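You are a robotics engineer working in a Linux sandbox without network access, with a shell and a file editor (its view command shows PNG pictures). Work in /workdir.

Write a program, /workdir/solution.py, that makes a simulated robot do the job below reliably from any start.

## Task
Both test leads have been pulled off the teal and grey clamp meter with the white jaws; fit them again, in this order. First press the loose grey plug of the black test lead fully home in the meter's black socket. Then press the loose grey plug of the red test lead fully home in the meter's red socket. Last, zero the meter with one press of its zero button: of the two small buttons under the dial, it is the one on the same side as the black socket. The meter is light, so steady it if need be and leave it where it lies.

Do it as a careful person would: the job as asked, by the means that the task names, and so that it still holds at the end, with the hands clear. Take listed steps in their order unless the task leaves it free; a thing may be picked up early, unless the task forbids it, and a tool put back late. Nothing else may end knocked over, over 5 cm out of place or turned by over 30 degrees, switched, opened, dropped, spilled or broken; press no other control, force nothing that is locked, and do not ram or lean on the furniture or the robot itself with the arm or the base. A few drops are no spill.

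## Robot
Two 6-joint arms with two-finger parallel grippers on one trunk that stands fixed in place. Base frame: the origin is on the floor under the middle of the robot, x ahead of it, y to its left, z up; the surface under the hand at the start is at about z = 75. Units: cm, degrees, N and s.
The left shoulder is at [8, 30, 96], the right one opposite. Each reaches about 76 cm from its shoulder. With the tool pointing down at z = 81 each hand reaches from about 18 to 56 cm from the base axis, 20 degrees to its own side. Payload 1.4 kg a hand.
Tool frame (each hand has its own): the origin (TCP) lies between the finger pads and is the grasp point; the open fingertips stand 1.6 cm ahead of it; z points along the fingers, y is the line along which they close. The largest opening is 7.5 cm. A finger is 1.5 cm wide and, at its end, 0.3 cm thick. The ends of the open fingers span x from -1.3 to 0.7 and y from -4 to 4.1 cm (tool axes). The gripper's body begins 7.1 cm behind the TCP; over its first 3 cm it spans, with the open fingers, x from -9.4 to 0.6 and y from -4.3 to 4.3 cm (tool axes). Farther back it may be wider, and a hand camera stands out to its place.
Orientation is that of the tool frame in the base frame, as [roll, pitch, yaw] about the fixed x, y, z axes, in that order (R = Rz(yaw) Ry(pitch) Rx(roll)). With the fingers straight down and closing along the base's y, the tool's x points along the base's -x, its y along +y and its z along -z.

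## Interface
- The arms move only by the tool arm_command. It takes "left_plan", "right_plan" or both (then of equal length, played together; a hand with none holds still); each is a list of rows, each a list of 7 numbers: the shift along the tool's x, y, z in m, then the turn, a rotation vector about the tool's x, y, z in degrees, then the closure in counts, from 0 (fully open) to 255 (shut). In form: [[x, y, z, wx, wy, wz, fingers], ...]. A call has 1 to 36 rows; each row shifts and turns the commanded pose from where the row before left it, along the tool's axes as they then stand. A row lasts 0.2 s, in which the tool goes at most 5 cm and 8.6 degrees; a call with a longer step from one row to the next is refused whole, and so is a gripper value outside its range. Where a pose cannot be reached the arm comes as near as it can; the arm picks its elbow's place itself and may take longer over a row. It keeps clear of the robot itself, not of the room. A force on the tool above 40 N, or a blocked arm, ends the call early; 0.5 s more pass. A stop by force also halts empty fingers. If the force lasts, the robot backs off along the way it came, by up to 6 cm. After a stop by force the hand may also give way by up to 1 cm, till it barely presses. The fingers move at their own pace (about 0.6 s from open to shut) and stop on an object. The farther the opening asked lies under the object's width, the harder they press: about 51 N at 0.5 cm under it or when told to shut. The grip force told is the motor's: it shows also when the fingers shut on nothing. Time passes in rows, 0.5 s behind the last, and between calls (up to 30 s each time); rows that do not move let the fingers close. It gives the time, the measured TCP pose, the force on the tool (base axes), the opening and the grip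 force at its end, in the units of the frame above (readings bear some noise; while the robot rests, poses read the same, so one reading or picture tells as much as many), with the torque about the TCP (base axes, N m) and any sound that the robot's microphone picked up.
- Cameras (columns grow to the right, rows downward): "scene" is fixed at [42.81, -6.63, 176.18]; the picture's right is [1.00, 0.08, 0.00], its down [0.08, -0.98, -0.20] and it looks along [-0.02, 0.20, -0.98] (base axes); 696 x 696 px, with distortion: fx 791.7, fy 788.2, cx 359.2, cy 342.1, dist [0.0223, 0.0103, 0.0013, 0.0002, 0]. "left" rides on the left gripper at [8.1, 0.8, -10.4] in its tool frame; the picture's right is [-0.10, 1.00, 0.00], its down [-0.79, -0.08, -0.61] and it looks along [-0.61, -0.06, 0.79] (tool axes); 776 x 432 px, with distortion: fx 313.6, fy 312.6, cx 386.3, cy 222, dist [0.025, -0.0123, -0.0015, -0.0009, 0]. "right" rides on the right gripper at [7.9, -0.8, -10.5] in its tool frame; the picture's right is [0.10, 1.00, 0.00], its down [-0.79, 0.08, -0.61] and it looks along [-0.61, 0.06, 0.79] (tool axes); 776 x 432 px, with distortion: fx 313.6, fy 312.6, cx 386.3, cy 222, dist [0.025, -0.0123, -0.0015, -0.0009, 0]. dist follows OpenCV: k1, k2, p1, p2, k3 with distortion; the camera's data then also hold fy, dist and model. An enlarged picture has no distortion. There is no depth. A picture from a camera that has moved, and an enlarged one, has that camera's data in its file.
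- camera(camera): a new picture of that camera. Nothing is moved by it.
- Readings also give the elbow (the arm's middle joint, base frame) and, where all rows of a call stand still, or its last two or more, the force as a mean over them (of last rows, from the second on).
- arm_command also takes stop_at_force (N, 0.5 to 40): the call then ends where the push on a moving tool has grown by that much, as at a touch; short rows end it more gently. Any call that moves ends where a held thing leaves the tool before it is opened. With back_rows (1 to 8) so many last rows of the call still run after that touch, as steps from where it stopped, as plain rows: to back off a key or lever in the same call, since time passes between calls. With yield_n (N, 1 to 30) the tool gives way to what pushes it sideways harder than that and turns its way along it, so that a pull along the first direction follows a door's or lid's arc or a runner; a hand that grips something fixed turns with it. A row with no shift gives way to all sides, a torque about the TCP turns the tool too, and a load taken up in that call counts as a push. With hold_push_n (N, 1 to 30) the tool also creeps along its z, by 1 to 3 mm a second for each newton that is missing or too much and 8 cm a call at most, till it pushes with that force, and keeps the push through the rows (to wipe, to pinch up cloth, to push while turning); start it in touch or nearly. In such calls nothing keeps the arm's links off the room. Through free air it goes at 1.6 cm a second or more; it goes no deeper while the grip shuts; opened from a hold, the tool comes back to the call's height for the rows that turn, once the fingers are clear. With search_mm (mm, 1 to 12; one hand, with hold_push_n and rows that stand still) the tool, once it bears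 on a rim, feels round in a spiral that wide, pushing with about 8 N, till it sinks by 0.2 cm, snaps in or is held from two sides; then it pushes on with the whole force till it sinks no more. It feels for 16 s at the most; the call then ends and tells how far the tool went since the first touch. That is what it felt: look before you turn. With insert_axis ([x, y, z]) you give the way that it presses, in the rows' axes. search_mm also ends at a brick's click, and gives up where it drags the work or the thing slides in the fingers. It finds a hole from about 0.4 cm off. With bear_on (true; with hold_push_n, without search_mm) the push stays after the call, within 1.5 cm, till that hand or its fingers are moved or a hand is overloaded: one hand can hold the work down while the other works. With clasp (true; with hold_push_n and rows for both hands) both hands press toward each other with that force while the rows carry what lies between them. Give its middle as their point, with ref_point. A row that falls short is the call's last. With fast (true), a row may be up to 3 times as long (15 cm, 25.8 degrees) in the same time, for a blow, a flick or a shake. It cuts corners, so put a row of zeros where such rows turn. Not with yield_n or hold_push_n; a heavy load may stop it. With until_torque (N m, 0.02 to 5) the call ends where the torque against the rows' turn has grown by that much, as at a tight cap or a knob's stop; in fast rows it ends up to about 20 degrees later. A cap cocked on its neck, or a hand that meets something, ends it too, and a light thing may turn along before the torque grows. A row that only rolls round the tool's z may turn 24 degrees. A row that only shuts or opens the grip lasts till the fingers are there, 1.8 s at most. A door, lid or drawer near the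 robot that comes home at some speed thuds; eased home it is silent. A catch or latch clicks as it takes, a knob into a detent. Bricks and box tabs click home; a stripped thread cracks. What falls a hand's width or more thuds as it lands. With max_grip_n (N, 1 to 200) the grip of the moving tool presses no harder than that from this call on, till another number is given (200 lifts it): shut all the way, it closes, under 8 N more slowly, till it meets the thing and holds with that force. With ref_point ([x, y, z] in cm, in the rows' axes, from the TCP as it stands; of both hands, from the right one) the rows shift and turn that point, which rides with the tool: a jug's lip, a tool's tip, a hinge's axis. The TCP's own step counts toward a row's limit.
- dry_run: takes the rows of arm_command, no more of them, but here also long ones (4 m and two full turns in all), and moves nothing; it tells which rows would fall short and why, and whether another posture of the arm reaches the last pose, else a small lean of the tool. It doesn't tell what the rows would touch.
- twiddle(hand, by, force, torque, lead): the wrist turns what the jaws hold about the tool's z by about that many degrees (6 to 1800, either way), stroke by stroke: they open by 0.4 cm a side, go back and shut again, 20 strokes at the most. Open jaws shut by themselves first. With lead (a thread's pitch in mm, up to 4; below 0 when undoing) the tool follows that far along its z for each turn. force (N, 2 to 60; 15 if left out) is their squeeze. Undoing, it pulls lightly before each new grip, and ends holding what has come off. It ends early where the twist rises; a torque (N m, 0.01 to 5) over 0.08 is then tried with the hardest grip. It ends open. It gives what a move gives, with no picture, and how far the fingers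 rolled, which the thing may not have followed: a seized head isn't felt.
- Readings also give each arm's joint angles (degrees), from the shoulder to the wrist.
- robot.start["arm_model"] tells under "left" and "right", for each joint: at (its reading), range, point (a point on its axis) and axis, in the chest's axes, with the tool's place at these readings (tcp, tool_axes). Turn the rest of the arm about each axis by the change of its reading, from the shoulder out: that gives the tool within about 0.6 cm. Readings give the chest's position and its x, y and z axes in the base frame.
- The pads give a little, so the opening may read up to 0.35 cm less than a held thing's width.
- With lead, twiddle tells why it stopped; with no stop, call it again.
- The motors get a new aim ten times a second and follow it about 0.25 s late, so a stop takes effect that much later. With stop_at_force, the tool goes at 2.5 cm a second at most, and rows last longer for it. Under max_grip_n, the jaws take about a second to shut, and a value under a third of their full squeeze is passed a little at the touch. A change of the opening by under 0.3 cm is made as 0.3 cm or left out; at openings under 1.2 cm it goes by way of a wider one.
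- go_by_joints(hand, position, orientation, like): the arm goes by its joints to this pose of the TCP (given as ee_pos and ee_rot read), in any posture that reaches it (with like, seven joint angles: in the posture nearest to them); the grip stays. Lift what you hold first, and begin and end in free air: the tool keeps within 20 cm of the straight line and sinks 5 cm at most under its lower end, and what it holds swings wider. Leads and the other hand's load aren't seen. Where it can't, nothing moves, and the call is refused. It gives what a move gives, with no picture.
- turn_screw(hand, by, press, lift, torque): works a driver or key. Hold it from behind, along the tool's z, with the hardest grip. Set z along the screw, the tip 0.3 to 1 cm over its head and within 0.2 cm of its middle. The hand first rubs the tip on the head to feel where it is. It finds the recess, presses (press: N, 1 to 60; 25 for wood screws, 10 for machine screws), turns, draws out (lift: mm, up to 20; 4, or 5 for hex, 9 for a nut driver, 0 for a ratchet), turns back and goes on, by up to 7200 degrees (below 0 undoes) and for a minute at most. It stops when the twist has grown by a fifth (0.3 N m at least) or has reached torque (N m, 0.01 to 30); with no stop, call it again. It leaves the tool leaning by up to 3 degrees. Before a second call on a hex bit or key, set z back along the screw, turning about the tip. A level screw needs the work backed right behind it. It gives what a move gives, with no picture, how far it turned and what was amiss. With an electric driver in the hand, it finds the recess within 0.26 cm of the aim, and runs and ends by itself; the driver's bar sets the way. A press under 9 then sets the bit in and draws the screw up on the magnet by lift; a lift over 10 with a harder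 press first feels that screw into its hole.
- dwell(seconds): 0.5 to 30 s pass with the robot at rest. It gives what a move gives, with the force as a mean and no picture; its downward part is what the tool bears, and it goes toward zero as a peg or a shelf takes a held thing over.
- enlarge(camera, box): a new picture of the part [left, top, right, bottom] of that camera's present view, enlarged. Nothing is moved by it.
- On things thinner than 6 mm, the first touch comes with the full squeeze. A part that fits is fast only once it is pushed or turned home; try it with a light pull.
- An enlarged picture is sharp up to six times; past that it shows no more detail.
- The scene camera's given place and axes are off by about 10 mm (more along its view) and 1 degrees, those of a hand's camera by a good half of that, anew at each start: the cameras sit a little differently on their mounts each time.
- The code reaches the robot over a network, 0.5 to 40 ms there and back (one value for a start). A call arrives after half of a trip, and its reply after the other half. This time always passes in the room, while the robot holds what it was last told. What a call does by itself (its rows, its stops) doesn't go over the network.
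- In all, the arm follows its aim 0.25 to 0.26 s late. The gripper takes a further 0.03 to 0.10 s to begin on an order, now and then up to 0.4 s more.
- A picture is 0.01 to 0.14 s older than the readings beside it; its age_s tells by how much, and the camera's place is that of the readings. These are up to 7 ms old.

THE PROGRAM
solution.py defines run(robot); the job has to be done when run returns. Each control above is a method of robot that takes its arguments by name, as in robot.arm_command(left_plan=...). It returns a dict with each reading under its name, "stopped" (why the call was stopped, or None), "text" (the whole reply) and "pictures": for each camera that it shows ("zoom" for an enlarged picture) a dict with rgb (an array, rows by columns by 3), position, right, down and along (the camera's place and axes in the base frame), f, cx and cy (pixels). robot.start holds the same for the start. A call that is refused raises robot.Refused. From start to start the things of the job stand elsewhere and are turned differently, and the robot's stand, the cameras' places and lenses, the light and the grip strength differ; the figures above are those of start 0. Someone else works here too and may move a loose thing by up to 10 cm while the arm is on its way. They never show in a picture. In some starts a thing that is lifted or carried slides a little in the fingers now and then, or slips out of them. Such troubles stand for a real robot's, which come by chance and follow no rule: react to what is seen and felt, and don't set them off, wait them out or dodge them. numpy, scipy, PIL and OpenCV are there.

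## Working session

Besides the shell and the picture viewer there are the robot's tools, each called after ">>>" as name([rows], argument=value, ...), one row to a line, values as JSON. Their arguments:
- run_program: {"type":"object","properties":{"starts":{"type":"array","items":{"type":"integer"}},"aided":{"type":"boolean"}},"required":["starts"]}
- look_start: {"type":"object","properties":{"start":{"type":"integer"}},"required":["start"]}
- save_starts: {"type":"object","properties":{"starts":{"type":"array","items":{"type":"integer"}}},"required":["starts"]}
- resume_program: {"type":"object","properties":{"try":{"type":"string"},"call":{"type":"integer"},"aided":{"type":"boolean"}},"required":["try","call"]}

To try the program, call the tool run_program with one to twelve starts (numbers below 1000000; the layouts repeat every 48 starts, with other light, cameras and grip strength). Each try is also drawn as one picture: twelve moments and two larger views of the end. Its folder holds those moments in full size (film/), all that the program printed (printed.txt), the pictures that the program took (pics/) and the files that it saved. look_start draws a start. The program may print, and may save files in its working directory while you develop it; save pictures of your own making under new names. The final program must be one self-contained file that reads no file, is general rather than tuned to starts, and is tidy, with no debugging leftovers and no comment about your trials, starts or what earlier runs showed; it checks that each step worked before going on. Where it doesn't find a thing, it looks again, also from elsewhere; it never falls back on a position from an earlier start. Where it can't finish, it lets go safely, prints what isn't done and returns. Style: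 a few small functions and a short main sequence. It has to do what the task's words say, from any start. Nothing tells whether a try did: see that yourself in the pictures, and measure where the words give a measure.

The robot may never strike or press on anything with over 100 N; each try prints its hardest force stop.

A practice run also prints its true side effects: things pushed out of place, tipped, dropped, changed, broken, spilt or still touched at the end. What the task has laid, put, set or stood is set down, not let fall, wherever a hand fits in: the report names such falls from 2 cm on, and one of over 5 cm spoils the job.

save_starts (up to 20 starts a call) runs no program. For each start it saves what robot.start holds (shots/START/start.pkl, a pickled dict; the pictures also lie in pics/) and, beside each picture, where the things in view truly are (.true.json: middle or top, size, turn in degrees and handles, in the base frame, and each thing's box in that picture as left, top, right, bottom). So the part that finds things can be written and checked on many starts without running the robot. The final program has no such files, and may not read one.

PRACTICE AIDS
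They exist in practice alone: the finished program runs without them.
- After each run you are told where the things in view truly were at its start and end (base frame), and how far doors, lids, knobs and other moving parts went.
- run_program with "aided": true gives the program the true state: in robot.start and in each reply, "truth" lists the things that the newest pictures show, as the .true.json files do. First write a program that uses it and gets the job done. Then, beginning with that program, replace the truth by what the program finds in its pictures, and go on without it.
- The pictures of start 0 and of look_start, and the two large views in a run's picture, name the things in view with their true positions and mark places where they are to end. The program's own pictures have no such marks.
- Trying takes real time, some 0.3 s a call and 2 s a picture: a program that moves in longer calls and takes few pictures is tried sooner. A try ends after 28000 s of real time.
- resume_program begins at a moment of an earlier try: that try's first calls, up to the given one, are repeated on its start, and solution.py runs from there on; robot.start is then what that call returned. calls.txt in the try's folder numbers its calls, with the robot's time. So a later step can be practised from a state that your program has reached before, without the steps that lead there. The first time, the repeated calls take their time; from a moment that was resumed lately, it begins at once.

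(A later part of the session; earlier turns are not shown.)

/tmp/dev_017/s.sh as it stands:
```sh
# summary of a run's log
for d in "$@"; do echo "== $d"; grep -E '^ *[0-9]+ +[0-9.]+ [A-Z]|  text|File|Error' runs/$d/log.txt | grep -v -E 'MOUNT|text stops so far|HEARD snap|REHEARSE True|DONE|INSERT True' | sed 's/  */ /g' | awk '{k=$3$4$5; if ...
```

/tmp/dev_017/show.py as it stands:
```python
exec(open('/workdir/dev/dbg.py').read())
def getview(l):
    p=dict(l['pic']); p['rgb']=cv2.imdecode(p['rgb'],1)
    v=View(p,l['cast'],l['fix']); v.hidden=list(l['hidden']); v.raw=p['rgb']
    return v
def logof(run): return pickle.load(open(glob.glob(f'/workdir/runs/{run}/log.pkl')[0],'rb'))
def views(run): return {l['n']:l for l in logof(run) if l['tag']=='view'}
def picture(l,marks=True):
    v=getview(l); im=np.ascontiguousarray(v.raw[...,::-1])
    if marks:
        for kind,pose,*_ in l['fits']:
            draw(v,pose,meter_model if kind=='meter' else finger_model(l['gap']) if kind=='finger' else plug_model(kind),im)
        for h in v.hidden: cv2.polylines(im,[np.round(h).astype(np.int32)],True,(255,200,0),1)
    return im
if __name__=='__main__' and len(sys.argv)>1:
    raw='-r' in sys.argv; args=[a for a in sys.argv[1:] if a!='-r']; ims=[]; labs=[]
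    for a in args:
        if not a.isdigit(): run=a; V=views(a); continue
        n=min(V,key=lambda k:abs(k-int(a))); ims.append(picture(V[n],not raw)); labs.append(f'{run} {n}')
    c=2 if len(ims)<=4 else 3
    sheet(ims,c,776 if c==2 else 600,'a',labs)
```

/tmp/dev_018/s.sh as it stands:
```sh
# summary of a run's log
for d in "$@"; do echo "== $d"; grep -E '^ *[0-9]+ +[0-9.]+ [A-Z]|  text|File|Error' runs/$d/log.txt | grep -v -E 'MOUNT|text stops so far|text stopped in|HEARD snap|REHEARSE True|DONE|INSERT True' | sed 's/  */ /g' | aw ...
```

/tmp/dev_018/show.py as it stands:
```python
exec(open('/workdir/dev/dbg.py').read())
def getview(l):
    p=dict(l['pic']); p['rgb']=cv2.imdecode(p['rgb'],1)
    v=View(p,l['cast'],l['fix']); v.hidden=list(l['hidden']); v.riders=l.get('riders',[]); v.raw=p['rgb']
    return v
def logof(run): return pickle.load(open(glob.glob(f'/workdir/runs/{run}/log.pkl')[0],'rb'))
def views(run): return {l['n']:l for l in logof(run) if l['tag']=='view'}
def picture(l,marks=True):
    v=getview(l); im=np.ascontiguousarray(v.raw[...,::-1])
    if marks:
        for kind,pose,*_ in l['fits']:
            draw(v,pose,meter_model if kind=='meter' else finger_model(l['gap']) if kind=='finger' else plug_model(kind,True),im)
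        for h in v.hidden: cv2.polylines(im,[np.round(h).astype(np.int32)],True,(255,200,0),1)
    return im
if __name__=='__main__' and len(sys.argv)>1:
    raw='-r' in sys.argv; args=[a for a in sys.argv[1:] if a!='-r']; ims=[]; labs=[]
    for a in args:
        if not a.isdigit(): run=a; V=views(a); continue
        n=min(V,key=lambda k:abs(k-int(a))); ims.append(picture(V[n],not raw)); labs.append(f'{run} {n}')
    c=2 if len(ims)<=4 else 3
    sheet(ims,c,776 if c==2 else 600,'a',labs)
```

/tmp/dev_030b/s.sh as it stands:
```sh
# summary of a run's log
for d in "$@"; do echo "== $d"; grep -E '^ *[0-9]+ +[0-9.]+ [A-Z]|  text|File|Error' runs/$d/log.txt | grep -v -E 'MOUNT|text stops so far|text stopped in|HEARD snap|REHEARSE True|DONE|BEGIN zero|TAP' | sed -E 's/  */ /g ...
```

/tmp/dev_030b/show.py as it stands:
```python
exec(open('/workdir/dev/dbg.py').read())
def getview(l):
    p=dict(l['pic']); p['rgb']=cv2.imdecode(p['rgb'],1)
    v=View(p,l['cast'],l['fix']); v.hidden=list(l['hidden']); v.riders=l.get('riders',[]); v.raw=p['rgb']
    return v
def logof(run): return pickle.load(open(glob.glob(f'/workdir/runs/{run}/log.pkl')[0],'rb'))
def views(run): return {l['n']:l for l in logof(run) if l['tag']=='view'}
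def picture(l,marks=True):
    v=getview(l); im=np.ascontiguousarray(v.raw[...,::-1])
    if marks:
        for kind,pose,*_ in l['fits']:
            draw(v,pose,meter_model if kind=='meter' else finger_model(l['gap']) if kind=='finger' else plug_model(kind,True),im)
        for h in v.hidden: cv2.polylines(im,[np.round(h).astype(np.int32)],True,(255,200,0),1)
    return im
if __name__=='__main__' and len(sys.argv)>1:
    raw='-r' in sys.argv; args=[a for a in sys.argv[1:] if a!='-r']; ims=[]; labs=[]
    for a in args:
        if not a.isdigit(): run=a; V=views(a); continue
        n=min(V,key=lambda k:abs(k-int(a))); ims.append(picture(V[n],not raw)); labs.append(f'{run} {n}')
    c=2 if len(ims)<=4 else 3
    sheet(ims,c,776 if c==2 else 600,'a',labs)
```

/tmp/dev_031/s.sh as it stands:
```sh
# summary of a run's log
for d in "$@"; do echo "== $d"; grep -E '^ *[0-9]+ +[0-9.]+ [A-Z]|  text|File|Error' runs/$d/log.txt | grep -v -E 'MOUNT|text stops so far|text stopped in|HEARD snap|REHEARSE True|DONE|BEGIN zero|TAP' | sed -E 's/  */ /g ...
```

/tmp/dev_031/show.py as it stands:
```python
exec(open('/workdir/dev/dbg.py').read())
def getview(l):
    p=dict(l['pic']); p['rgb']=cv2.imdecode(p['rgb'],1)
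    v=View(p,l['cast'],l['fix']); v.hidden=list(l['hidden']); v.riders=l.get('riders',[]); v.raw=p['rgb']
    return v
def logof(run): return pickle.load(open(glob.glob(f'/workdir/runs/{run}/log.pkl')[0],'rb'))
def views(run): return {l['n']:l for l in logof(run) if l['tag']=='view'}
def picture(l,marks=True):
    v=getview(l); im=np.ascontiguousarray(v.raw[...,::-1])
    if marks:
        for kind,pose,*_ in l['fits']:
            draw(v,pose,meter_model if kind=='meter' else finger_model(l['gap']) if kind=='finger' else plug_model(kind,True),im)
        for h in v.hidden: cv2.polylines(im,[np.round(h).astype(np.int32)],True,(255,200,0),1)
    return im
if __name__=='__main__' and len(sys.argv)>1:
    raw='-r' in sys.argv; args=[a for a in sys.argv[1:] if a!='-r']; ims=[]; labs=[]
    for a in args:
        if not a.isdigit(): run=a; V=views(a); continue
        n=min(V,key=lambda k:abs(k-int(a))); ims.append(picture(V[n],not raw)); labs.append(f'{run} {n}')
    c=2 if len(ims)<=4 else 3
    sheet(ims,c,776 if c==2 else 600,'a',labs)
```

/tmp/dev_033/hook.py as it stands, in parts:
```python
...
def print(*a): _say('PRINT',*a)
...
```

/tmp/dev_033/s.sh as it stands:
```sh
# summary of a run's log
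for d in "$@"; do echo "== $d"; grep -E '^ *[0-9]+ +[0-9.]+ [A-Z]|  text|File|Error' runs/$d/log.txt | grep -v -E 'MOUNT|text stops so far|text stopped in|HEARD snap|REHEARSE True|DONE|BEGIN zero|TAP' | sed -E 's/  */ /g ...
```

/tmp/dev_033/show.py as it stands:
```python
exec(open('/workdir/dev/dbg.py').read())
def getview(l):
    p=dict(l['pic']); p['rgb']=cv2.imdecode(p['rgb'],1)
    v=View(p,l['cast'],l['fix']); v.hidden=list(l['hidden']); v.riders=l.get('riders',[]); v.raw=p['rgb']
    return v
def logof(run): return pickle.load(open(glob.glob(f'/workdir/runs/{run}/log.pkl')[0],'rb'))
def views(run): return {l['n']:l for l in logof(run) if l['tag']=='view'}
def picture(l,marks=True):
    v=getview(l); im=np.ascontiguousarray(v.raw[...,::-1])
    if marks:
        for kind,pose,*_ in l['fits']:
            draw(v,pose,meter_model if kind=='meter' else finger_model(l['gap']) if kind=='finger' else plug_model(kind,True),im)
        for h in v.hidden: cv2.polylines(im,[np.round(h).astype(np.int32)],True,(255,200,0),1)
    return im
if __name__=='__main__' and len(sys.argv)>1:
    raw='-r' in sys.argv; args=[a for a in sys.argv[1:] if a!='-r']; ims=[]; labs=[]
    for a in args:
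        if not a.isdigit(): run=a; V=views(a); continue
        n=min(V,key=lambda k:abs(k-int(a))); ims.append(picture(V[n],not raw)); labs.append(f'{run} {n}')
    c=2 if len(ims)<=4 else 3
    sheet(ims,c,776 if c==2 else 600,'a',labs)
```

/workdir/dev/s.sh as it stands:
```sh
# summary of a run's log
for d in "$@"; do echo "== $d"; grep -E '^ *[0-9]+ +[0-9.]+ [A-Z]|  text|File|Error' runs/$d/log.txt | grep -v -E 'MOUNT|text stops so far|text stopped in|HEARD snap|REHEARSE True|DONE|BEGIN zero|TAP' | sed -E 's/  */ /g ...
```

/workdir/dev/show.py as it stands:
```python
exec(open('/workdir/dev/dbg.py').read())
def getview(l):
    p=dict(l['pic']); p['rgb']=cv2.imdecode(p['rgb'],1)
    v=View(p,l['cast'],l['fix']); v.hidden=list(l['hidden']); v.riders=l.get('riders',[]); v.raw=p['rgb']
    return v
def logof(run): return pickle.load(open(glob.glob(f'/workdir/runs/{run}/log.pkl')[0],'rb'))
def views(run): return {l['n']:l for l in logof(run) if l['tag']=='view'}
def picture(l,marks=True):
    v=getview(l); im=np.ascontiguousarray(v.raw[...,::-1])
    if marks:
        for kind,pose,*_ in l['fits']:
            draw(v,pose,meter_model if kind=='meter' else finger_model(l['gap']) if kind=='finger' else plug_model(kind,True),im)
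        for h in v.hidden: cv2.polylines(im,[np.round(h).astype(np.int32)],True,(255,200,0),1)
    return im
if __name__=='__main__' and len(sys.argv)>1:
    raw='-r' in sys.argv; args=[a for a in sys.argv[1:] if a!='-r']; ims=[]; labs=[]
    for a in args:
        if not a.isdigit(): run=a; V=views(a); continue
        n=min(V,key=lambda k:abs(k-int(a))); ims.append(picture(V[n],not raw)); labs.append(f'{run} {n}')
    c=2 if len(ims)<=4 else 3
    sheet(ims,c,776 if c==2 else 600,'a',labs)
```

View /workdir/viz/a.png

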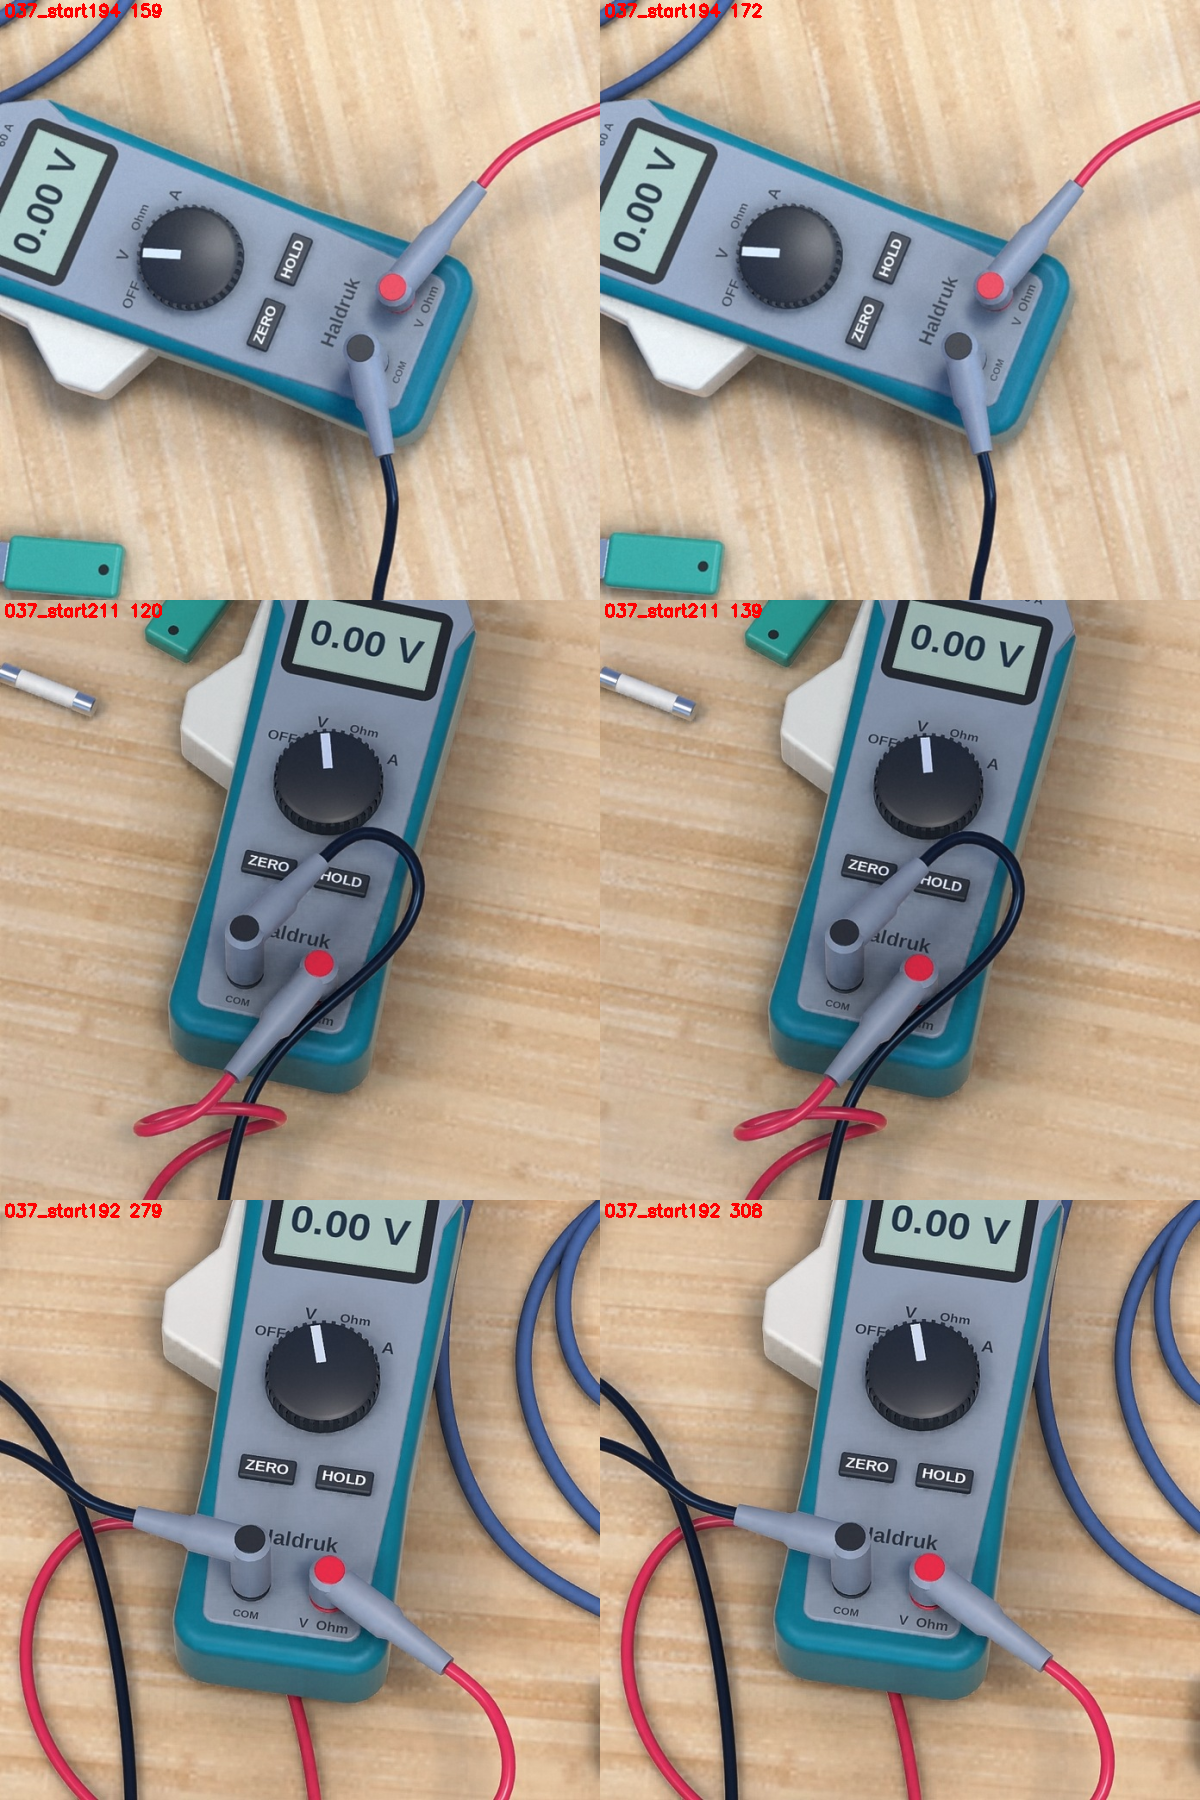

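```bash
cd /workdir; python3 dev/show.py 037_start212 -r 108 120 127 138; python3 - <<'E'
import cv2,glob
f=sorted(glob.glob('/workdir/runs/037_start212/film/*.png')); print([x.split('/')[-1] for x in f])
E
```

```text
['00_0s.png', '01_28s.png', '02_52s.png', '03_86s.png', '04_127s.png', '05_172s.png', '06_218s.png', '07_272s.png', '08_348s.png', '09_470s.png', '10_593s.png', '11_700s.png']
```

View /workdir/viz/a.png

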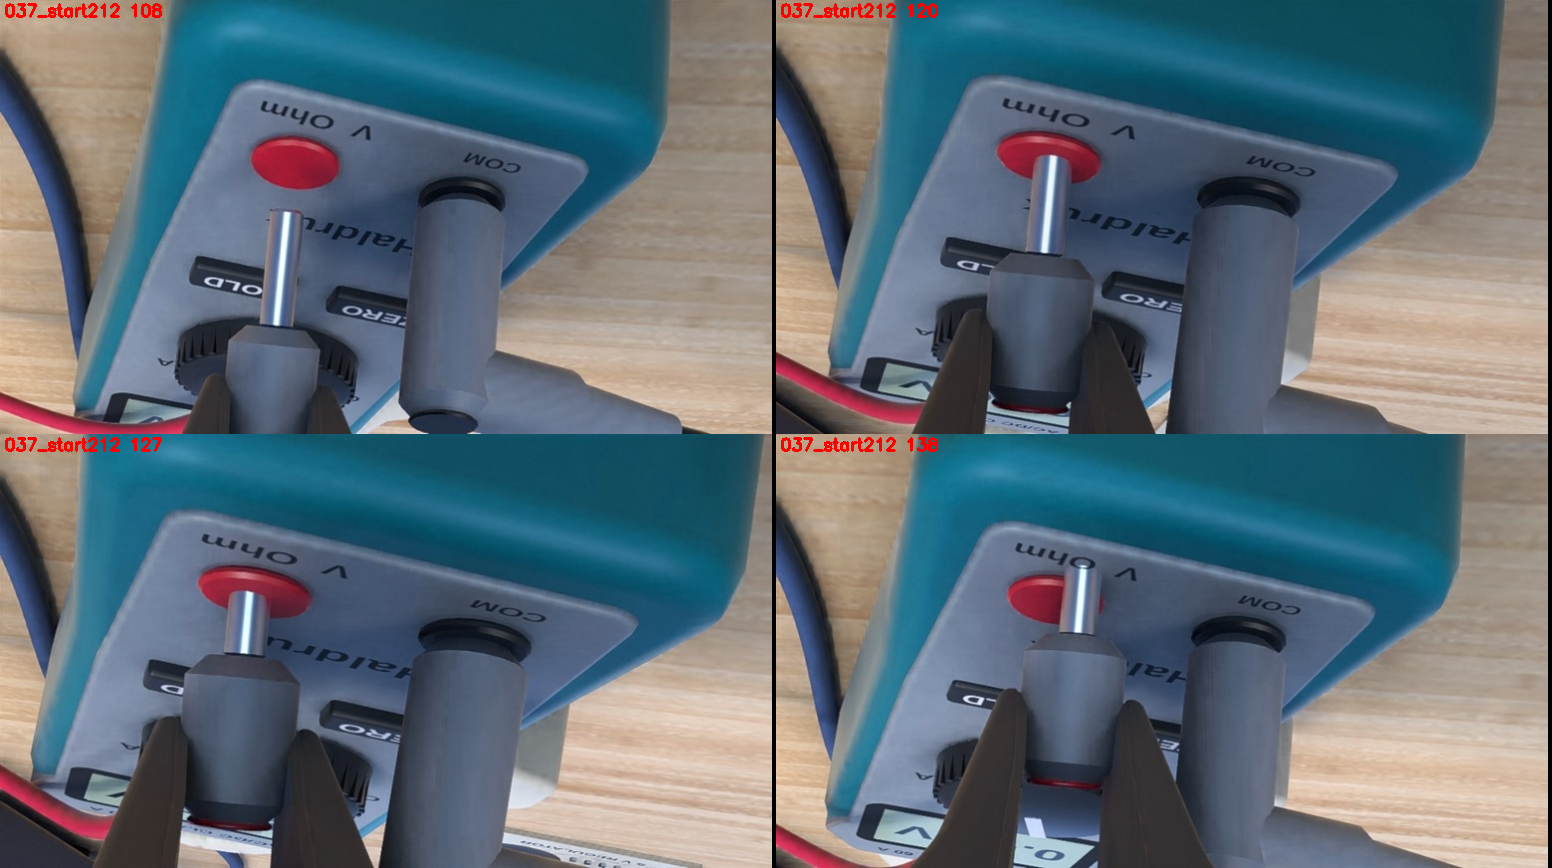

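```bash
cd /workdir; awk '$1>=86 && $1<=113' runs/037_start207/log.txt | cut -c1-230; ls runs/037_start207/film
```

```text
 86 111.3  fit scene red [44.43  5.09 76.64] z[ 0.02 -0.01  1.  ] h-28 1.00 185 moved [-0.04 -0.03  1.64] 2
 88 111.3 PLUG red [44.41  5.09 75.01] z[ 0.02 -0.01  1.  ] h-28 anchor [-2.18  3.12] free 12 ease 143 lacks 5 spots 131
 89 147.2   move r 18 [42.6  4.2 83.6] h-28 t43 r0 lag [-0.08  0.3  -0.48] F [-2.5 -5.2  0.6] gap 2.55 lee19
 90 147.2  fit right red [45.7   2.92 75.29] z[0.02 0.03 1.  ] h-27 0.80 108 moved [0.05 0.11 0.08] 2
 90 147.2 GRASP right seat [45.7   2.92 75.29] z[0.02 0.03 1.  ] h-27 cost 29.8 flip 0 h-27 t45 r-2 right 0
 90 147.2  settle [ 2.45 -0.84 -4.1 ] 3.0
 91 159.8   move r 10 [45.24  3.67 79.74] h-27 t45 r-2 lag [-0.26  0.01 -0.71] F [ 0.5 -0.9  1.7] gap 2.55 lee18
 92 159.8  fit right red [45.5   3.14 75.33] z[0.03 0.03 1.  ] h-27 0.83 86 moved [-0.2   0.22  0.04] 0
 92 159.8  nudge [-0.42 -0.02 -0.22]
 93 160.9   move r 2 [44.75  3.63 79.31] h-27 t45 r-2 lag [-0.19  0.05 -0.51] F [ 1.  -0.2 -0.1] gap 2.55 lee18
 94 160.9  fit right red [45.46  3.17 75.34] z[0.02 0.03 1.  ] h-27 0.77 78 moved [-0.04  0.04  0.01] 0
 94 160.9  nudge [-0.03 -0.   -2.08]
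 95 163.2   move r 8 [44.74  3.71 77.39] h-27 t45 r-2 lag [-0.22 -0.05 -0.69] F [-0.9 -1.5  0.6] gap 2.55 lee19
 96 164.6   move r 3 [44.77  3.64 77.29] h-27 t45 r-2 lag [-0.25  0.02 -0.59] F [-1.4 -0.7  1.9] gap 0.96 lee19
 96 164.6 TAKEN 0.96
 97 165.7   move r 3 [45.06  2.94 78.92] h-27 t45 r-4 lag [0.53 0.17 1.07] F [-0.6 -0.7 -2.9] gap 0.96 lee17
 98 165.7  fit right red [45.73  2.34 76.95] z[0.03 0.06 1.  ] h-26 0.87 51 moved [-0.05 -0.08  0.08] 1
 98 165.7 BEGIN draw_lead
 99 165.7 REHEARSE True every row is in reach
100 170.9   move r 10 [44.86  1.67 78.61] h-12 t45 r29 lag [0.19 0.12 0.55] F [ 1.3  2.4 -0.7] gap 0.96 lee34
101 175.4   move l 20 [57.04 -2.39 85.68] h-1 t38 r-4 lag [-0.95 -2.29 -0.94] F [6.4 1.7 3.3] gap 7.45 lee8
102 175.4  fit left meter [61.58 -7.71 79.5 ] z[-0.05  0.1   0.99] h-3 0.76 223 moved [-0.29 -0.06  1.19] 5
102 175.4  settle [ 3.84 -5.08 -3.6 ] 5.3
103 180.0   text left hand out of reach, approached as far as the arm can: row 7 (row 7: the arm is stretched; short by 1.0 cm and 1.0 degrees)
103 180.0 PRINT Starting this step again: a pose is out of reach.
104 181.5   move l 5 [59.   -5.62 86.38] h-3 t43 r-3 lag [-0.24  0.36  2.22] F [ 4.6  2.9 -1.1] gap 7.45 lee-2
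105 182.8   move l 4 [55.83 -5.31 90.84] h-2 t44 r-8 lag [0.5  2.66 0.99] F [ 8.6 -6.7  0.8] gap 7.45 lee5
106 184.0   text left hand out of reach, approached as far as the arm can: row 3 (row 3: the arm would meet the other arm; short by 2.9 cm and 0.0 degrees)
106 184.0 PRINT While letting go, a pose is out of reach.
107 184.8   text left hand out of reach, approached as far as the arm can: row 1 (row 1: the arm would meet the other arm; short by 1.3 cm and 0.0 degrees)
107 184.8 PRINT While letting go, a pose is out of reach.
108 185.6   text left hand out of reach, approached as far as the arm can: row 1 (row 1: the arm would meet the other arm; short by 1.3 cm and 0.0 degrees)
108 185.6 PRINT While letting go, a pose is out of reach.
108 185.6 BEGIN lay_down
109 186.8   text right hand out of reach, approached as far as the arm can: row 1 (row 1: the arm would meet the other arm; short by 1.3 cm and 0.0 degrees)
109 186.8 PRINT While letting go, a pose is out of reach.
109 186.8 BEGIN lay_down
110 188.6   move r 4 [44.57  0.96 82.58] h-13 t45 r29 lag [-0.01 -0.25 -0.1 ] F [ 1.8  0.  -5.2] gap 0.96 lee33
111 189.5   text right hand out of reach, approached as far as the arm can: row 2 (row 2: the arm would meet the other arm; short by 0.3 cm and 5.0 degrees)
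111 189.5 PRINT While letting go, a pose is out of reach.
111 189.5 BEGIN lay_down
112 190.8   move r 1 [44.28  0.59 82.33] h-11 t45 r26 lag [0.22 0.17 0.46] F [-0.8 -0.7 -4.5] gap 0.96 lee32
113 191.7   text right hand out of reach, approached as far as the arm can: row 2 (row 2: the arm would meet the other arm; short by 0.8 cm and 6.0 degrees)
113 191.7 PRINT While letting go, a pose is out of reach.
00_0s.png
01_20s.png
02_34s.png
03_61s.png
04_78s.png
05_100s.png
06_111s.png
07_160s.png
08_190s.png
09_223s.png
10_248s.png
11_287s.png
```

View /workdir/runs/037_start207/film.png

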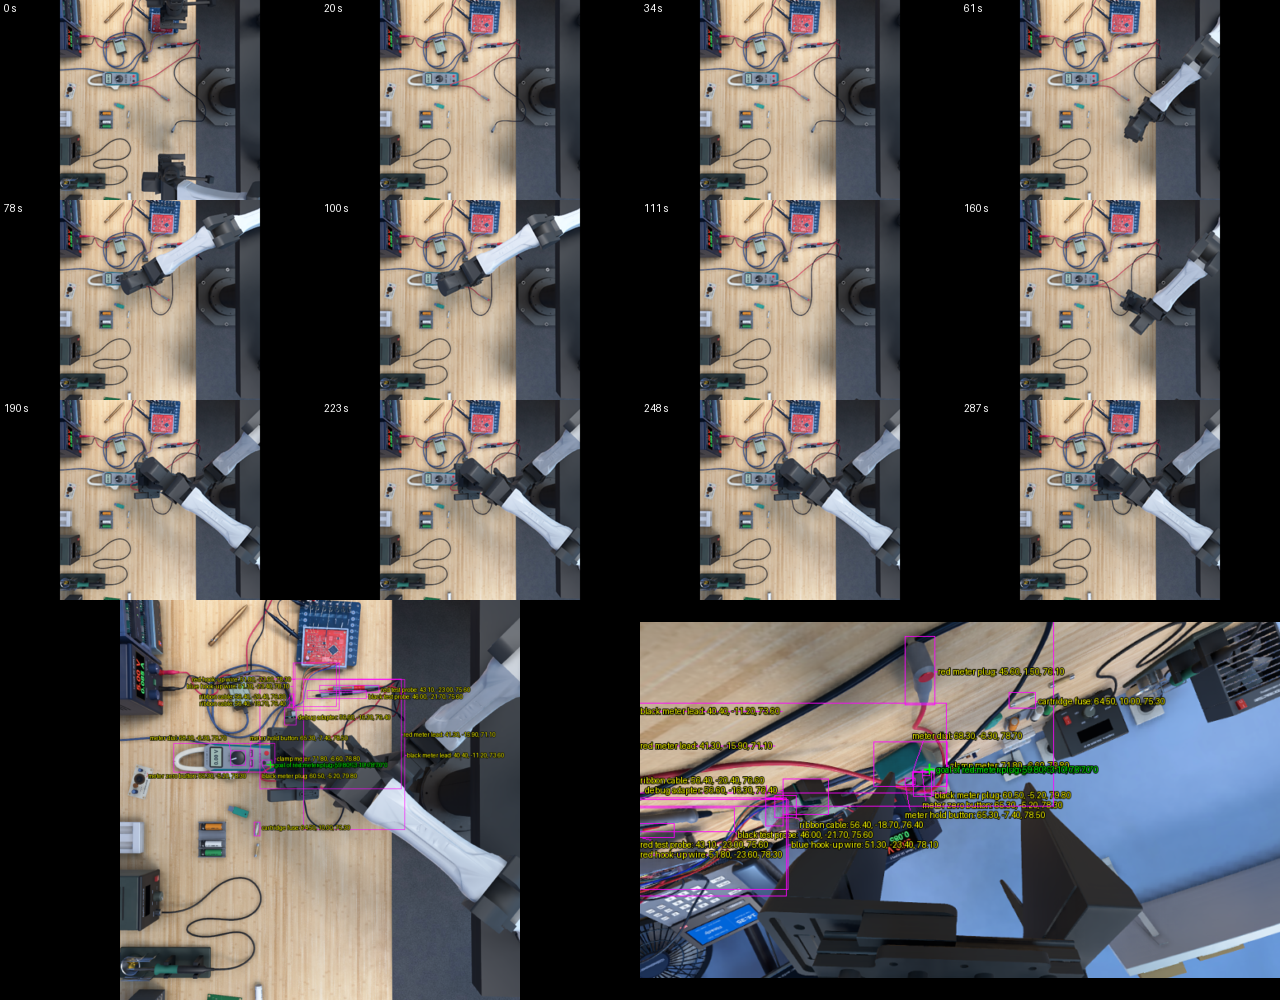

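```bash
cd /workdir; W=300 N=90 sh dev/s.sh 037_start233 | grep -v -E 'REHEARSE' | tail -42; grep -E 'SURVEY' runs/037_start233/log.txt | cut -c1-120
```

```text
== 037_start233

13 SURVEY [59.22 -3.94 78.1 ] h177 
22 PLUG black [52.83 7.13 75.02] h-133 free 8 ease -64 lacks 19 
24 GRASP right seat [50.23 7.73 76.5 ] h-137 cost 12.1 flip 1 h43 t37 r2 right 0 | 33 TAKEN 0.98 | 35 BEGIN draw_lead
60 PRINT AGAIN: the other hand has no room to steady the meter. | 60 BEGIN lay_down
73 SURVEY [59.22 -3.94 78.1 ] h177 
82 PLUG black [47.39 9.5 75. ] h-128 free 10 ease -65 lacks 22 
84 GRASP right seat [44.27 9.59 76.66] h-131 cost 17.8 flip 1 h49 t31 r3 right 0 | 90 TAKEN 0.98 | 92 BEGIN draw_lead
114 PRINT AGAIN: the other hand has no room to steady the meter. | 114 BEGIN lay_down
125 SURVEY [59.22 -3.94 78.1 ] h177 
134 PLUG black [40.45 9.29 75.38] h-173 ease 20 
136 GRASP left lay down [38.01 8.61 74.88] h-172 cost 70.3 flip 1 h7 t6 r-10 right 0 | 142 TAKEN 0.6
144 PRINT AGAIN: the plug has turned in the fingers. | 144 BEGIN lay_down
157 SURVEY [59.22 -3.94 78.1 ] h177 
166 PLUG black [49.5 5.78 75.62] h162 ease 26 
168 GRASP right hand over [47.15 6.87 76.55] h158 cost 31.2 flip 1 h-21 t35 r10 right 0 | 184 TAKEN 0.53 | 187 BEGIN hand_over
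193 PRINT AGAIN: the plug is not where it was. | 195 BEGIN lay_down
206 SURVEY [59.22 -3.94 78.1 ] h177 
215 PLUG black [43.5 7.28 75.34] h-180 ease 15 
219 GRASP left hand over [41.51 7.08 75.13] h-165 cost 29.4 flip 1 h15 t26 r0 right 0 | 231 TAKEN 0.58 | 234 BEGIN hand_over
239 PRINT AGAIN: the target is out of reach. | 241 BEGIN lay_down
257 SURVEY [59.22 -3.94 78.1 ] h177 
266 PLUG black [51.75 5.41 75.21] h142 ease 42 
268 GRASP right hand over [49.3 6.02 77.23] h139 cost 42.4 flip 1 h-41 t30 r20 right 0 | 276 TAKEN 0.47
277 PRINT AGAIN: the plug has left the fingers.
278 STOPPED stopped in row 1 (right hand): the held thing left the tool; the commanded pose is now the measured one
278 PRINT While letting go, the right arm has stopped in row 1 (right hand): the held thing left the tool; the commanded pose is now the measured one.
281 SURVEY [59.28 -4.07 78.1 ] h177 
290 PLUG black [50.82 6.15 75.58] h150 ease 35 
292 GRASP left hand over [48.72 5.36 74.09] h151 cost 44.9 flip 1 h-29 t41 r0 right 0 | 316 TAKEN 0.52 | 319 BEGIN hand_over | 334 TAKEN 1.0 | 342 CARRY yaw 162 sl0 h-23 t36 r1 | 361 PRESS 17 | 366 INSERT True
371 SURVEY [59.24 -4.27 78.1 ] h176 
380 PLUG red [ 31.35 -12.2 75.44] h95 ease 85  CROSSED
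382 GRASP right hand over [ 29.1 -12.37 76.11] h91 cost 43.7 flip 0 h91 t-2 r-0 right 0 | 388 TAKEN 0.58 | 391 BEGIN hand_over
393 LATE
 13  10.2 SURVEY [59.22 -3.94 78.1 ] z[-0.   -0.01  1.  ] h177 [] False
 73  74.0 SURVEY [59.22 -3.94 78.1 ] z[-0.   -0.01  1.  ] h177 [] False
125 144.8 SURVEY [59.22 -3.94 78.1 ] z[-0.   -0.01  1.  ] h177 [] False
157 217.6 SURVEY [59.22 -3.94 78.1 ] z[-0.   -0.01  1.  ] h177 [] False
206 321.0 SURVEY [59.22 -3.94 78.1 ] z[-0.   -0.01  1.  ] h177 [] False
257 438.6 SURVEY [59.22 -3.94 78.1 ] z[-0.   -0.01  1.  ] h177 [] False
281 501.9 SURVEY [59.28 -4.07 78.1 ] z[-0.   -0.01  1.  ] h177 [] False
371 643.9 SURVEY [59.24 -4.27 78.1 ] z[ 0.   -0.01  1.  ] h176 ['black'] False
```

View /workdir/runs/037_start233/film.png

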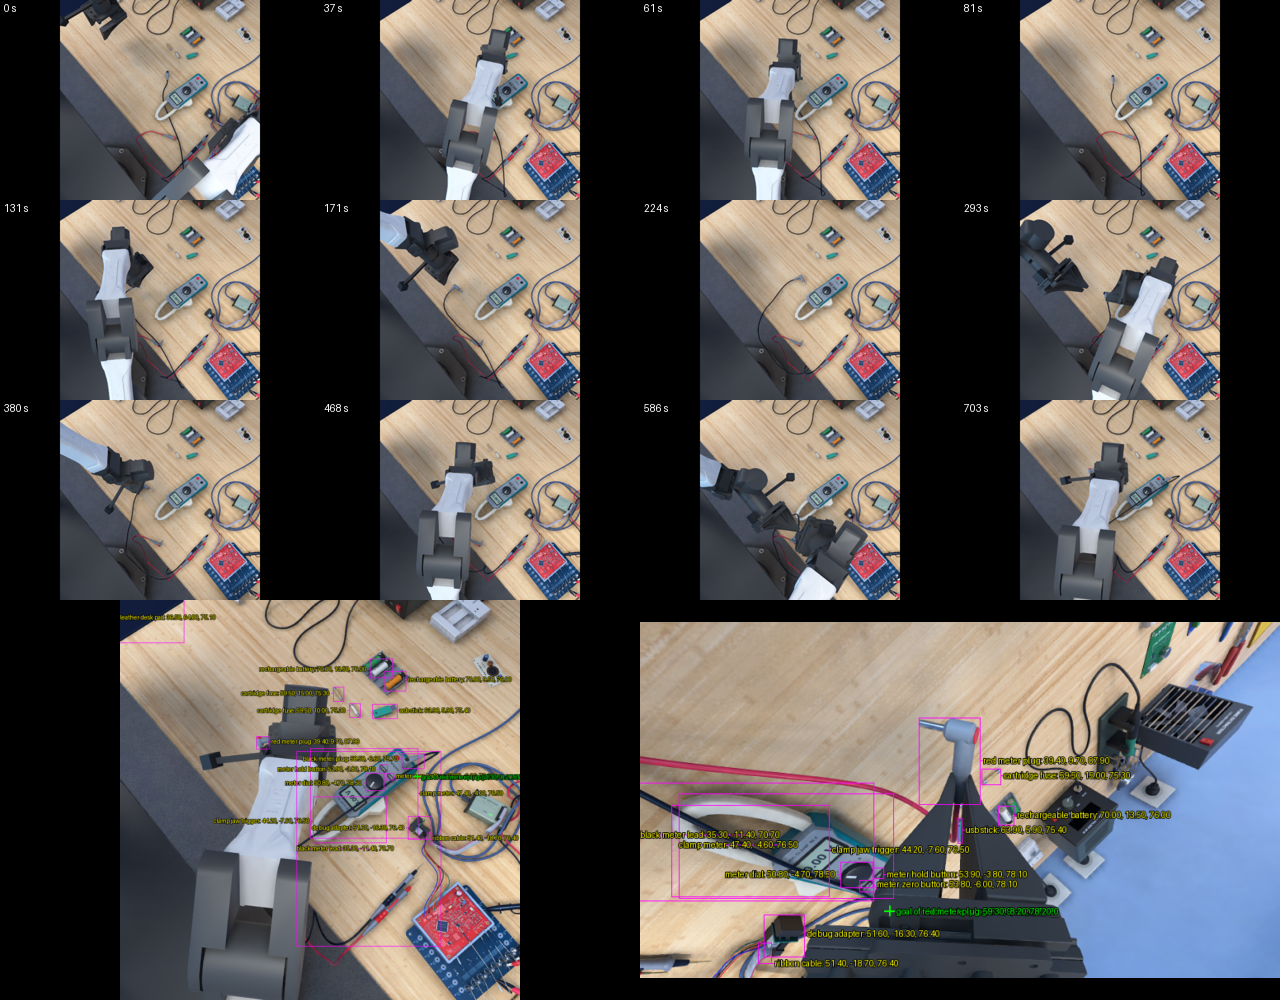

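```bash
cd /workdir; grep -h ' PLUG .*free [0-9]' runs/0[23]*/log.txt /dev/null | wc -l; grep ' PLUG .*free [0-9]' runs/0[123]*/log.txt | sed -E 's/runs\/([0-9]+)_start([0-9]+)\/log.txt: *[0-9]+ +[0-9.]+ PLUG/\1 \2/; s/z\[[^]]*\]//; s/spots.*//' | awk '{k=($2%48)" "$3; if(!(k in s)){s[k]=1; print ($2%48), $0}}' | sort -n | cut -c1-140; awk '$1>=60 && $1<=140' runs/037_start237/log.txt | grep -v 'fit scene black.* 0\.[0-6]' | cut -c1-200 | head -90
```

```text
27
2 015 2 black [38.59 -1.7  75.13]  h37 anchor [-2.43 -3.17] free 3 ease -187 lacks 14 
3 017 3 red [32.75 -3.55 75.19]  h-13 anchor [ 0.2  -3.16] free 15 ease -84 lacks -1 
6 017 6 black [30.67 24.06 75.01]  h-52 anchor [-2.68  2.05] free 21 ease -166 lacks -6 
13 012 13 black [34.47 10.04 75.05]  h13 anchor [2.96 3.22] free 11 ease 112 lacks 5 
15 018 15 red [46.02  3.17 75.06]  h-28 anchor [-1.9   3.34] free 11 ease 140 lacks 6 
17 018 17 black [ 44.54 -21.4   75.3 ]  h-30 anchor [-1.66 -3.38] free 7 ease -50 lacks 10 
17 022 17 red [ 40.39 -19.16  75.06]  h25 anchor [-2.35 -1.42] free 4 ease -181 lacks 10 
18 018 18 black [50.08  6.49 78.13]  h135 anchor [-0.61 -3.44] free 0 ease -61 lacks 16 
22 022 22 red [41.63 -7.24 75.06]  h48 anchor [ 4.51 -3.21] free 16 ease -3 lacks 1 
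23 031 71 red [44.18 -9.2  75.03]  h116 anchor [8.41 5.12] free 10 ease 86 lacks 12 
27 028 27 black [41.04  6.31 75.03]  h85 anchor [6.77 3.26] free 10 ease 86 lacks 9 
28 028 28 black [29.33 -9.91 75.23]  h-176 anchor [21.57  2.87] free 6 ease 3 lacks 27 
28 031 76 red [ 32.39 -18.67  75.03]  h55 anchor [-1.75  4.06] free 17 ease -121 lacks 1 
40 030 40 black [39.17 11.86 75.  ]  h16 anchor [-0.45  3.42] free 24 ease 110 lacks -10 
41 030 41 black [52.93  7.14 75.04]  h-134 anchor [15.13 -2.72] free 8 ease -63 lacks 20 
44 030 44 black [41.19  7.71 75.  ]  h-46 anchor [1.86 3.23] free 14 ease -177 lacks 1 
45 037 237 black [63.78 -9.91 75.18]  h96 anchor [ 3.59 -2.9 ] free 4 ease -49 lacks 13 
 60  97.5 PLUG black [40.95  5.81 75.54] z[-0.94 -0.34  0.03] h-70 anchor [-1.43  3.34] free inf ease -89 lacks -inf spots 96
 61 123.1   move l 17 [36.94  0.2  83.84] h-70 t-1 r-0 lag [-0.02 -0.17 -0.35] F [-1.6  2.9  0.5] gap 1.9 lee12
 62 123.1  fit left black [38.48  3.66 75.46] z[-0.95 -0.28  0.15] h-71 0.91 181 moved [ 0.27  0.22 -0.66] 10
 62 123.1 GRASP left hand over [38.48  3.66 75.46] z[-0.95 -0.28  0.15] h-71 cost 26.6 flip 0 h-77 t14 r-19 right 0
 62 123.1  settle [ 0.74  0.26 -4.46] 24.9
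 63 140.2   move l 12 [38.29  0.86 79.65] h-76 t14 r-19 lag [-0.3  -0.04 -0.56] F [-1.6  0.9  1.6] gap 1.9 lee22
 64 140.2  fit left black [38.49  4.04 75.5 ] z[-0.94 -0.33 -0.05] h-71 0.88 139 moved [0.02 0.38 0.04] 12
 64 140.2  settle [-0.54  0.26 -0.6 ] 11.8
 65 142.9   move l 10 [37.25  0.99 78.95] h-74 t13 r-7 lag [-0.08  0.02 -0.39] F [-3.   2.   0.9] gap 1.9 lee35
 66 142.9  fit left black [38.6   4.01 75.7 ] z[-0.95 -0.32 -0.01] h-71 0.93 144 moved [ 0.11 -0.03  0.2 ] 2
 66 142.9  nudge [ 0.28 -0.01 -0.05]
 67 144.0   move l 2 [37.54  0.97 78.9 ] h-74 t14 r-7 lag [-0.1   0.03 -0.39] F [ 0.9 -0.5  2. ] gap 1.9 lee35
 68 144.0  fit left black [38.65  4.03 75.73] z[-0.94 -0.33 -0.02] h-71 0.93 144 moved [0.04 0.02 0.03] 1
 68 144.0  nudge [-0.31 -0.01 -1.98]
 69 146.4   move l 8 [37.46  0.91 77.22] h-74 t14 r-7 lag [-0.34  0.12 -0.7 ] F [-0.1  0.4  1.1] gap 1.9 lee37
 70 147.7   move l 3 [37.49  0.91 77.1 ] h-74 t14 r-7 lag [-0.37  0.12 -0.58] F [-2.1  1.8  2. ] gap 0.5 lee37
 70 147.7 TAKEN 0.5
 71 148.8   move l 3 [37.58  0.43 79.39] h-74 t13 r-8 lag [-0.08 -0.5   0.41] F [-2.2  1.5 -1.6] gap 0.5 lee31
 72 148.8  fit left black [38.89  3.73 78.04] z[-0.95 -0.32 -0.04] h-72 0.99 112 moved [0.01 0.12 0.15] 1
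 73 150.4   move l 5 [41.35 -1.68 84.69] h-74 t14 r-8 lag [ 0.06  0.06 -0.41] F [-9.9  7.1 -1.2] gap 0.5 lee13
 73 150.4 BEGIN hand_over
 74 150.4 REHEARSE True every row is in reach
 75 154.0   move l 12 [31.96 10.18 90.72] h-50 t15 r-51 lag [-0.49 -0.22  1.12] F [ 5.6 -0.7 -1.9] gap 0.57 lee19
 76 154.0  fit left black [30.27 12.21 87.87] z[-0.55 -0.53  0.65] h-31 0.07 9 moved [-0.29 -0.12 -0.05] 2
 76 154.0  fit left black [30.09 12.28 87.87] z[-0.62 -0.48  0.62] h-36 0.09 12 moved [-0.52  0.26 -0.12] 6
 76 154.0  fit left black [31.26 11.55 88.31] z[-0.55 -0.5   0.67] h-42 0.13 14 moved [ 0.33 -0.27  0.21] 15
 76 154.0 PRINT Starting this step again: the plug has turned in the fingers.
 77 157.8   move r 3 [ 25.05 -45.13  94.11] h-35 t14 r-0 lag [-0.05  0.13 -0.11] F [1.  0.4 0.8] gap 7.5 lee15
 77 157.8 BEGIN lay_down
 78 158.9   move l 1 [31.85 10.21 91.02] h-50 t15 r-51 lag [-0.38 -0.25  1.32] F [-0.9 -1.1 -2.6] gap 0.57 lee18
 79 161.3   move l 9 [43.47 -3.8  86.04] h-25 t5 r-45 lag [ 0.05 -0.36 -0.02] F [-9.5  4.3 -1.1] gap 0.57 lee11
 79 161.3  settle [ 0.05 -0.36 -7.02] 0.5
 80 163.8   move l 10 [43.77 -4.78 79.76] h-26 t5 r-45 lag [-0.18  0.21 -0.76] F [-0.9  0.5  3. ] gap 0.55 lee14
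 80 163.8  nudge [-0.  -0.  -0.6]
 81 164.9   move l 3 [43.91 -4.83 79.6 ] h-26 t6 r-45 lag [-0.31  0.26 -1.21] F [ 2.8 -1.2  2.1] gap 0.55 lee14
 81 164.9 DONE lay_down
 82 166.0   move l 3 [43.79 -4.85 79.2 ] h-26 t6 r-45 lag [-0.19  0.28 -0.81] F [-1.9  0.5  2.5] gap 1.25 lee14
 83 167.5   move l 5 [43.13 -4.52 82.42] h-24 t4 r-45 lag [ 0.47 -0.05  0.97] F [ 2.3 -1.6 -2. ] gap 1.25 lee12
 84 168.4   move l 2 [43.29 -4.59 85.17] h-25 t4 r-45 lag [0.31 0.02 1.  ] F [-2.4 -0.2 -2.3] gap 1.25 lee11
 85 170.3   move l 3 [43.43 -4.69 85.58] h-25 t4 r-45 lag [0.17 0.12 0.59] F [ 1.7 -0.6 -1.4] gap 7.47 lee11
 86 174.5   move l 18 [25.1  44.88 94.01] h35 t15 r-0 lag [-0.1   0.12 -0.01] F [3.4 2.1 1.1] gap 7.47 lee15
 87 174.5  fit scene meter [50.73 -5.33 79.42] z[-0.61  0.35  0.71] h83 0.03 12 moved [-4.5   1.12  1.32] 46
 94 174.5  fit scene meter [44.2   1.44 79.74] z[0.02 0.02 1.  ] h31 0.92 387 moved [-0.4  -0.17  1.64] 2
 94 174.5 SURVEY [44.62  1.56 78.1 ] z[0.02 0.02 1.  ] h31 [] False
 94 174.5 BEGIN put_back
 95 188.7   move r 16 [39.87 -1.12 84.64] h31 t38 r-1 lag [ 0.09  0.35 -0.23] F [-3.7 -3.4  1. ] gap 7.5 lee26
 96 188.7  fit right meter [42.68  1.07 78.48] z[0.01 0.03 1.  ] h31 0.77 280 moved [-0.05  0.21  0.48] 1
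 96 188.7  settle [ 2.24  1.9  -3.55] 0.7
 97 193.8   move r 10 [42.48  1.11 81.41] h31 t39 r-1 lag [-0.27  0.04 -0.54] F [-2.5 -2.9  2.8] gap 7.5 lee32
 98 193.8  fit right meter [42.58  1.13 78.52] z[0.01 0.03 1.  ] h31 0.61 186 moved [-0.11  0.06  0.04] 0
 98 193.8  nudge [-0.5  -0.28 -0.28]
 99 195.2   move r 3 [41.99  0.95 80.97] h31 t39 r-3 lag [-0.26 -0.   -0.42] F [ 3.6  2.2 -0.5] gap 7.5 lee30
100 195.2  fit right meter [42.57  1.24 78.53] z[0.01 0.03 1.  ] h31 0.62 190 moved [-0.    0.11  0.02] 0
100 195.2  nudge [-0.06 -0.06 -3.02]
101 198.4   move r 12 [42.18  1.18 78.64] h31 t40 r-3 lag [-0.58 -0.36 -1.13] F [ 0.2 -0.8  3.1] gap 7.5 lee29
101 198.4  nudge [-0.27 -0.31 -0.7 ]
102 199.8   move r 4 [42.18  1.13 78.02] h30 t41 r-3 lag [-0.85 -0.61 -1.22] F [-0.2 -0.5  2.9] gap 7.5 lee29
103 201.1   move r 3 [42.17  1.   77.93] h30 t41 r-3 lag [-0.84 -0.48 -1.13] F [0.3 0.5 2.6] gap 6.2 lee29
104 206.8   move r 26 [54.41 -8.02 77.7 ] h92 t40 r-1 lag [ 1.66 -1.24 -0.9 ] F [-14.1   0.2   3.9] gap 6.17 lee14
105 207.9   move r 3 [54.97 -8.56 77.67] h92 t40 r-1 lag [ 1.1  -0.7  -0.87] F [-7.   0.1  2.4] gap 7.5 lee14
106 209.4   move r 5 [55.53 -8.88 80.76] h92 t39 r-2 lag [ 0.59 -0.22  1.04] F [ 0.4  1.2 -2.9] gap 7.47 lee11
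107 210.3   move r 2 [55.76 -8.85 83.67] h92 t39 r-2 lag [ 0.39 -0.16  1.04] F [-5.5  0.2 -3. ] gap 7.47 lee8
107 210.3 DONE put_back
108 214.8   move r 19 [ 25.36 -45.02  94.16] h-34 t15 r0 lag [-0.36  0.02 -0.16] F [ 3.  -1.8  1.8] gap 7.47 lee15
109 214.8  fit scene meter [44.03  4.08 77.86] z[ 0.16 -0.01  0.99] h5 0.10 45 moved [-0.59  2.52 -0.24] 27
116 214.8  fit scene meter [56.15 -7.34 79.45] z[-0.    0.01  1.  ] h95 0.93 381 moved [-0.25 -0.14  1.35] 5
116 214.8 SURVEY [56.66 -7.37 78.1 ] z[-0.    0.01  1.  ] h95 [] False
136 214.8 PLUG black [ 39.89 -11.99  75.54] z[-0.42  0.91  0.04] h165 anchor [-0.68 18.8 ] free inf ease 32 lacks -inf spots 100
137 288.4   move r 25 [34.5  -9.38 82.81] h143 t-41 r1 lag [-0.06  0.34  0.08] F [-1.7 -5.7  0.9] gap 3.27 lee14
138 288.4  fit right black [ 37.19 -10.07  75.02] z[0.03 0.04 1.  ] h-63 0.78 127 moved [-0.76  2.4  -0.89] 179
138 288.4 PRINT Starting this step again: the plug is not where it was.
139 292.7   move r 3 [34.53 -9.37 82.81] h143 t-41 r1 lag [-0.09  0.33  0.08] F [-0.5 -1.7  0.9] gap 7.5 lee14
140 298.4   move r 25 [ 25.14 -45.26  93.95] h-35 t15 r-0 lag [-0.14  0.26  0.05] F [ 4.8 -2.6  2. ] gap 7.5 lee15
```

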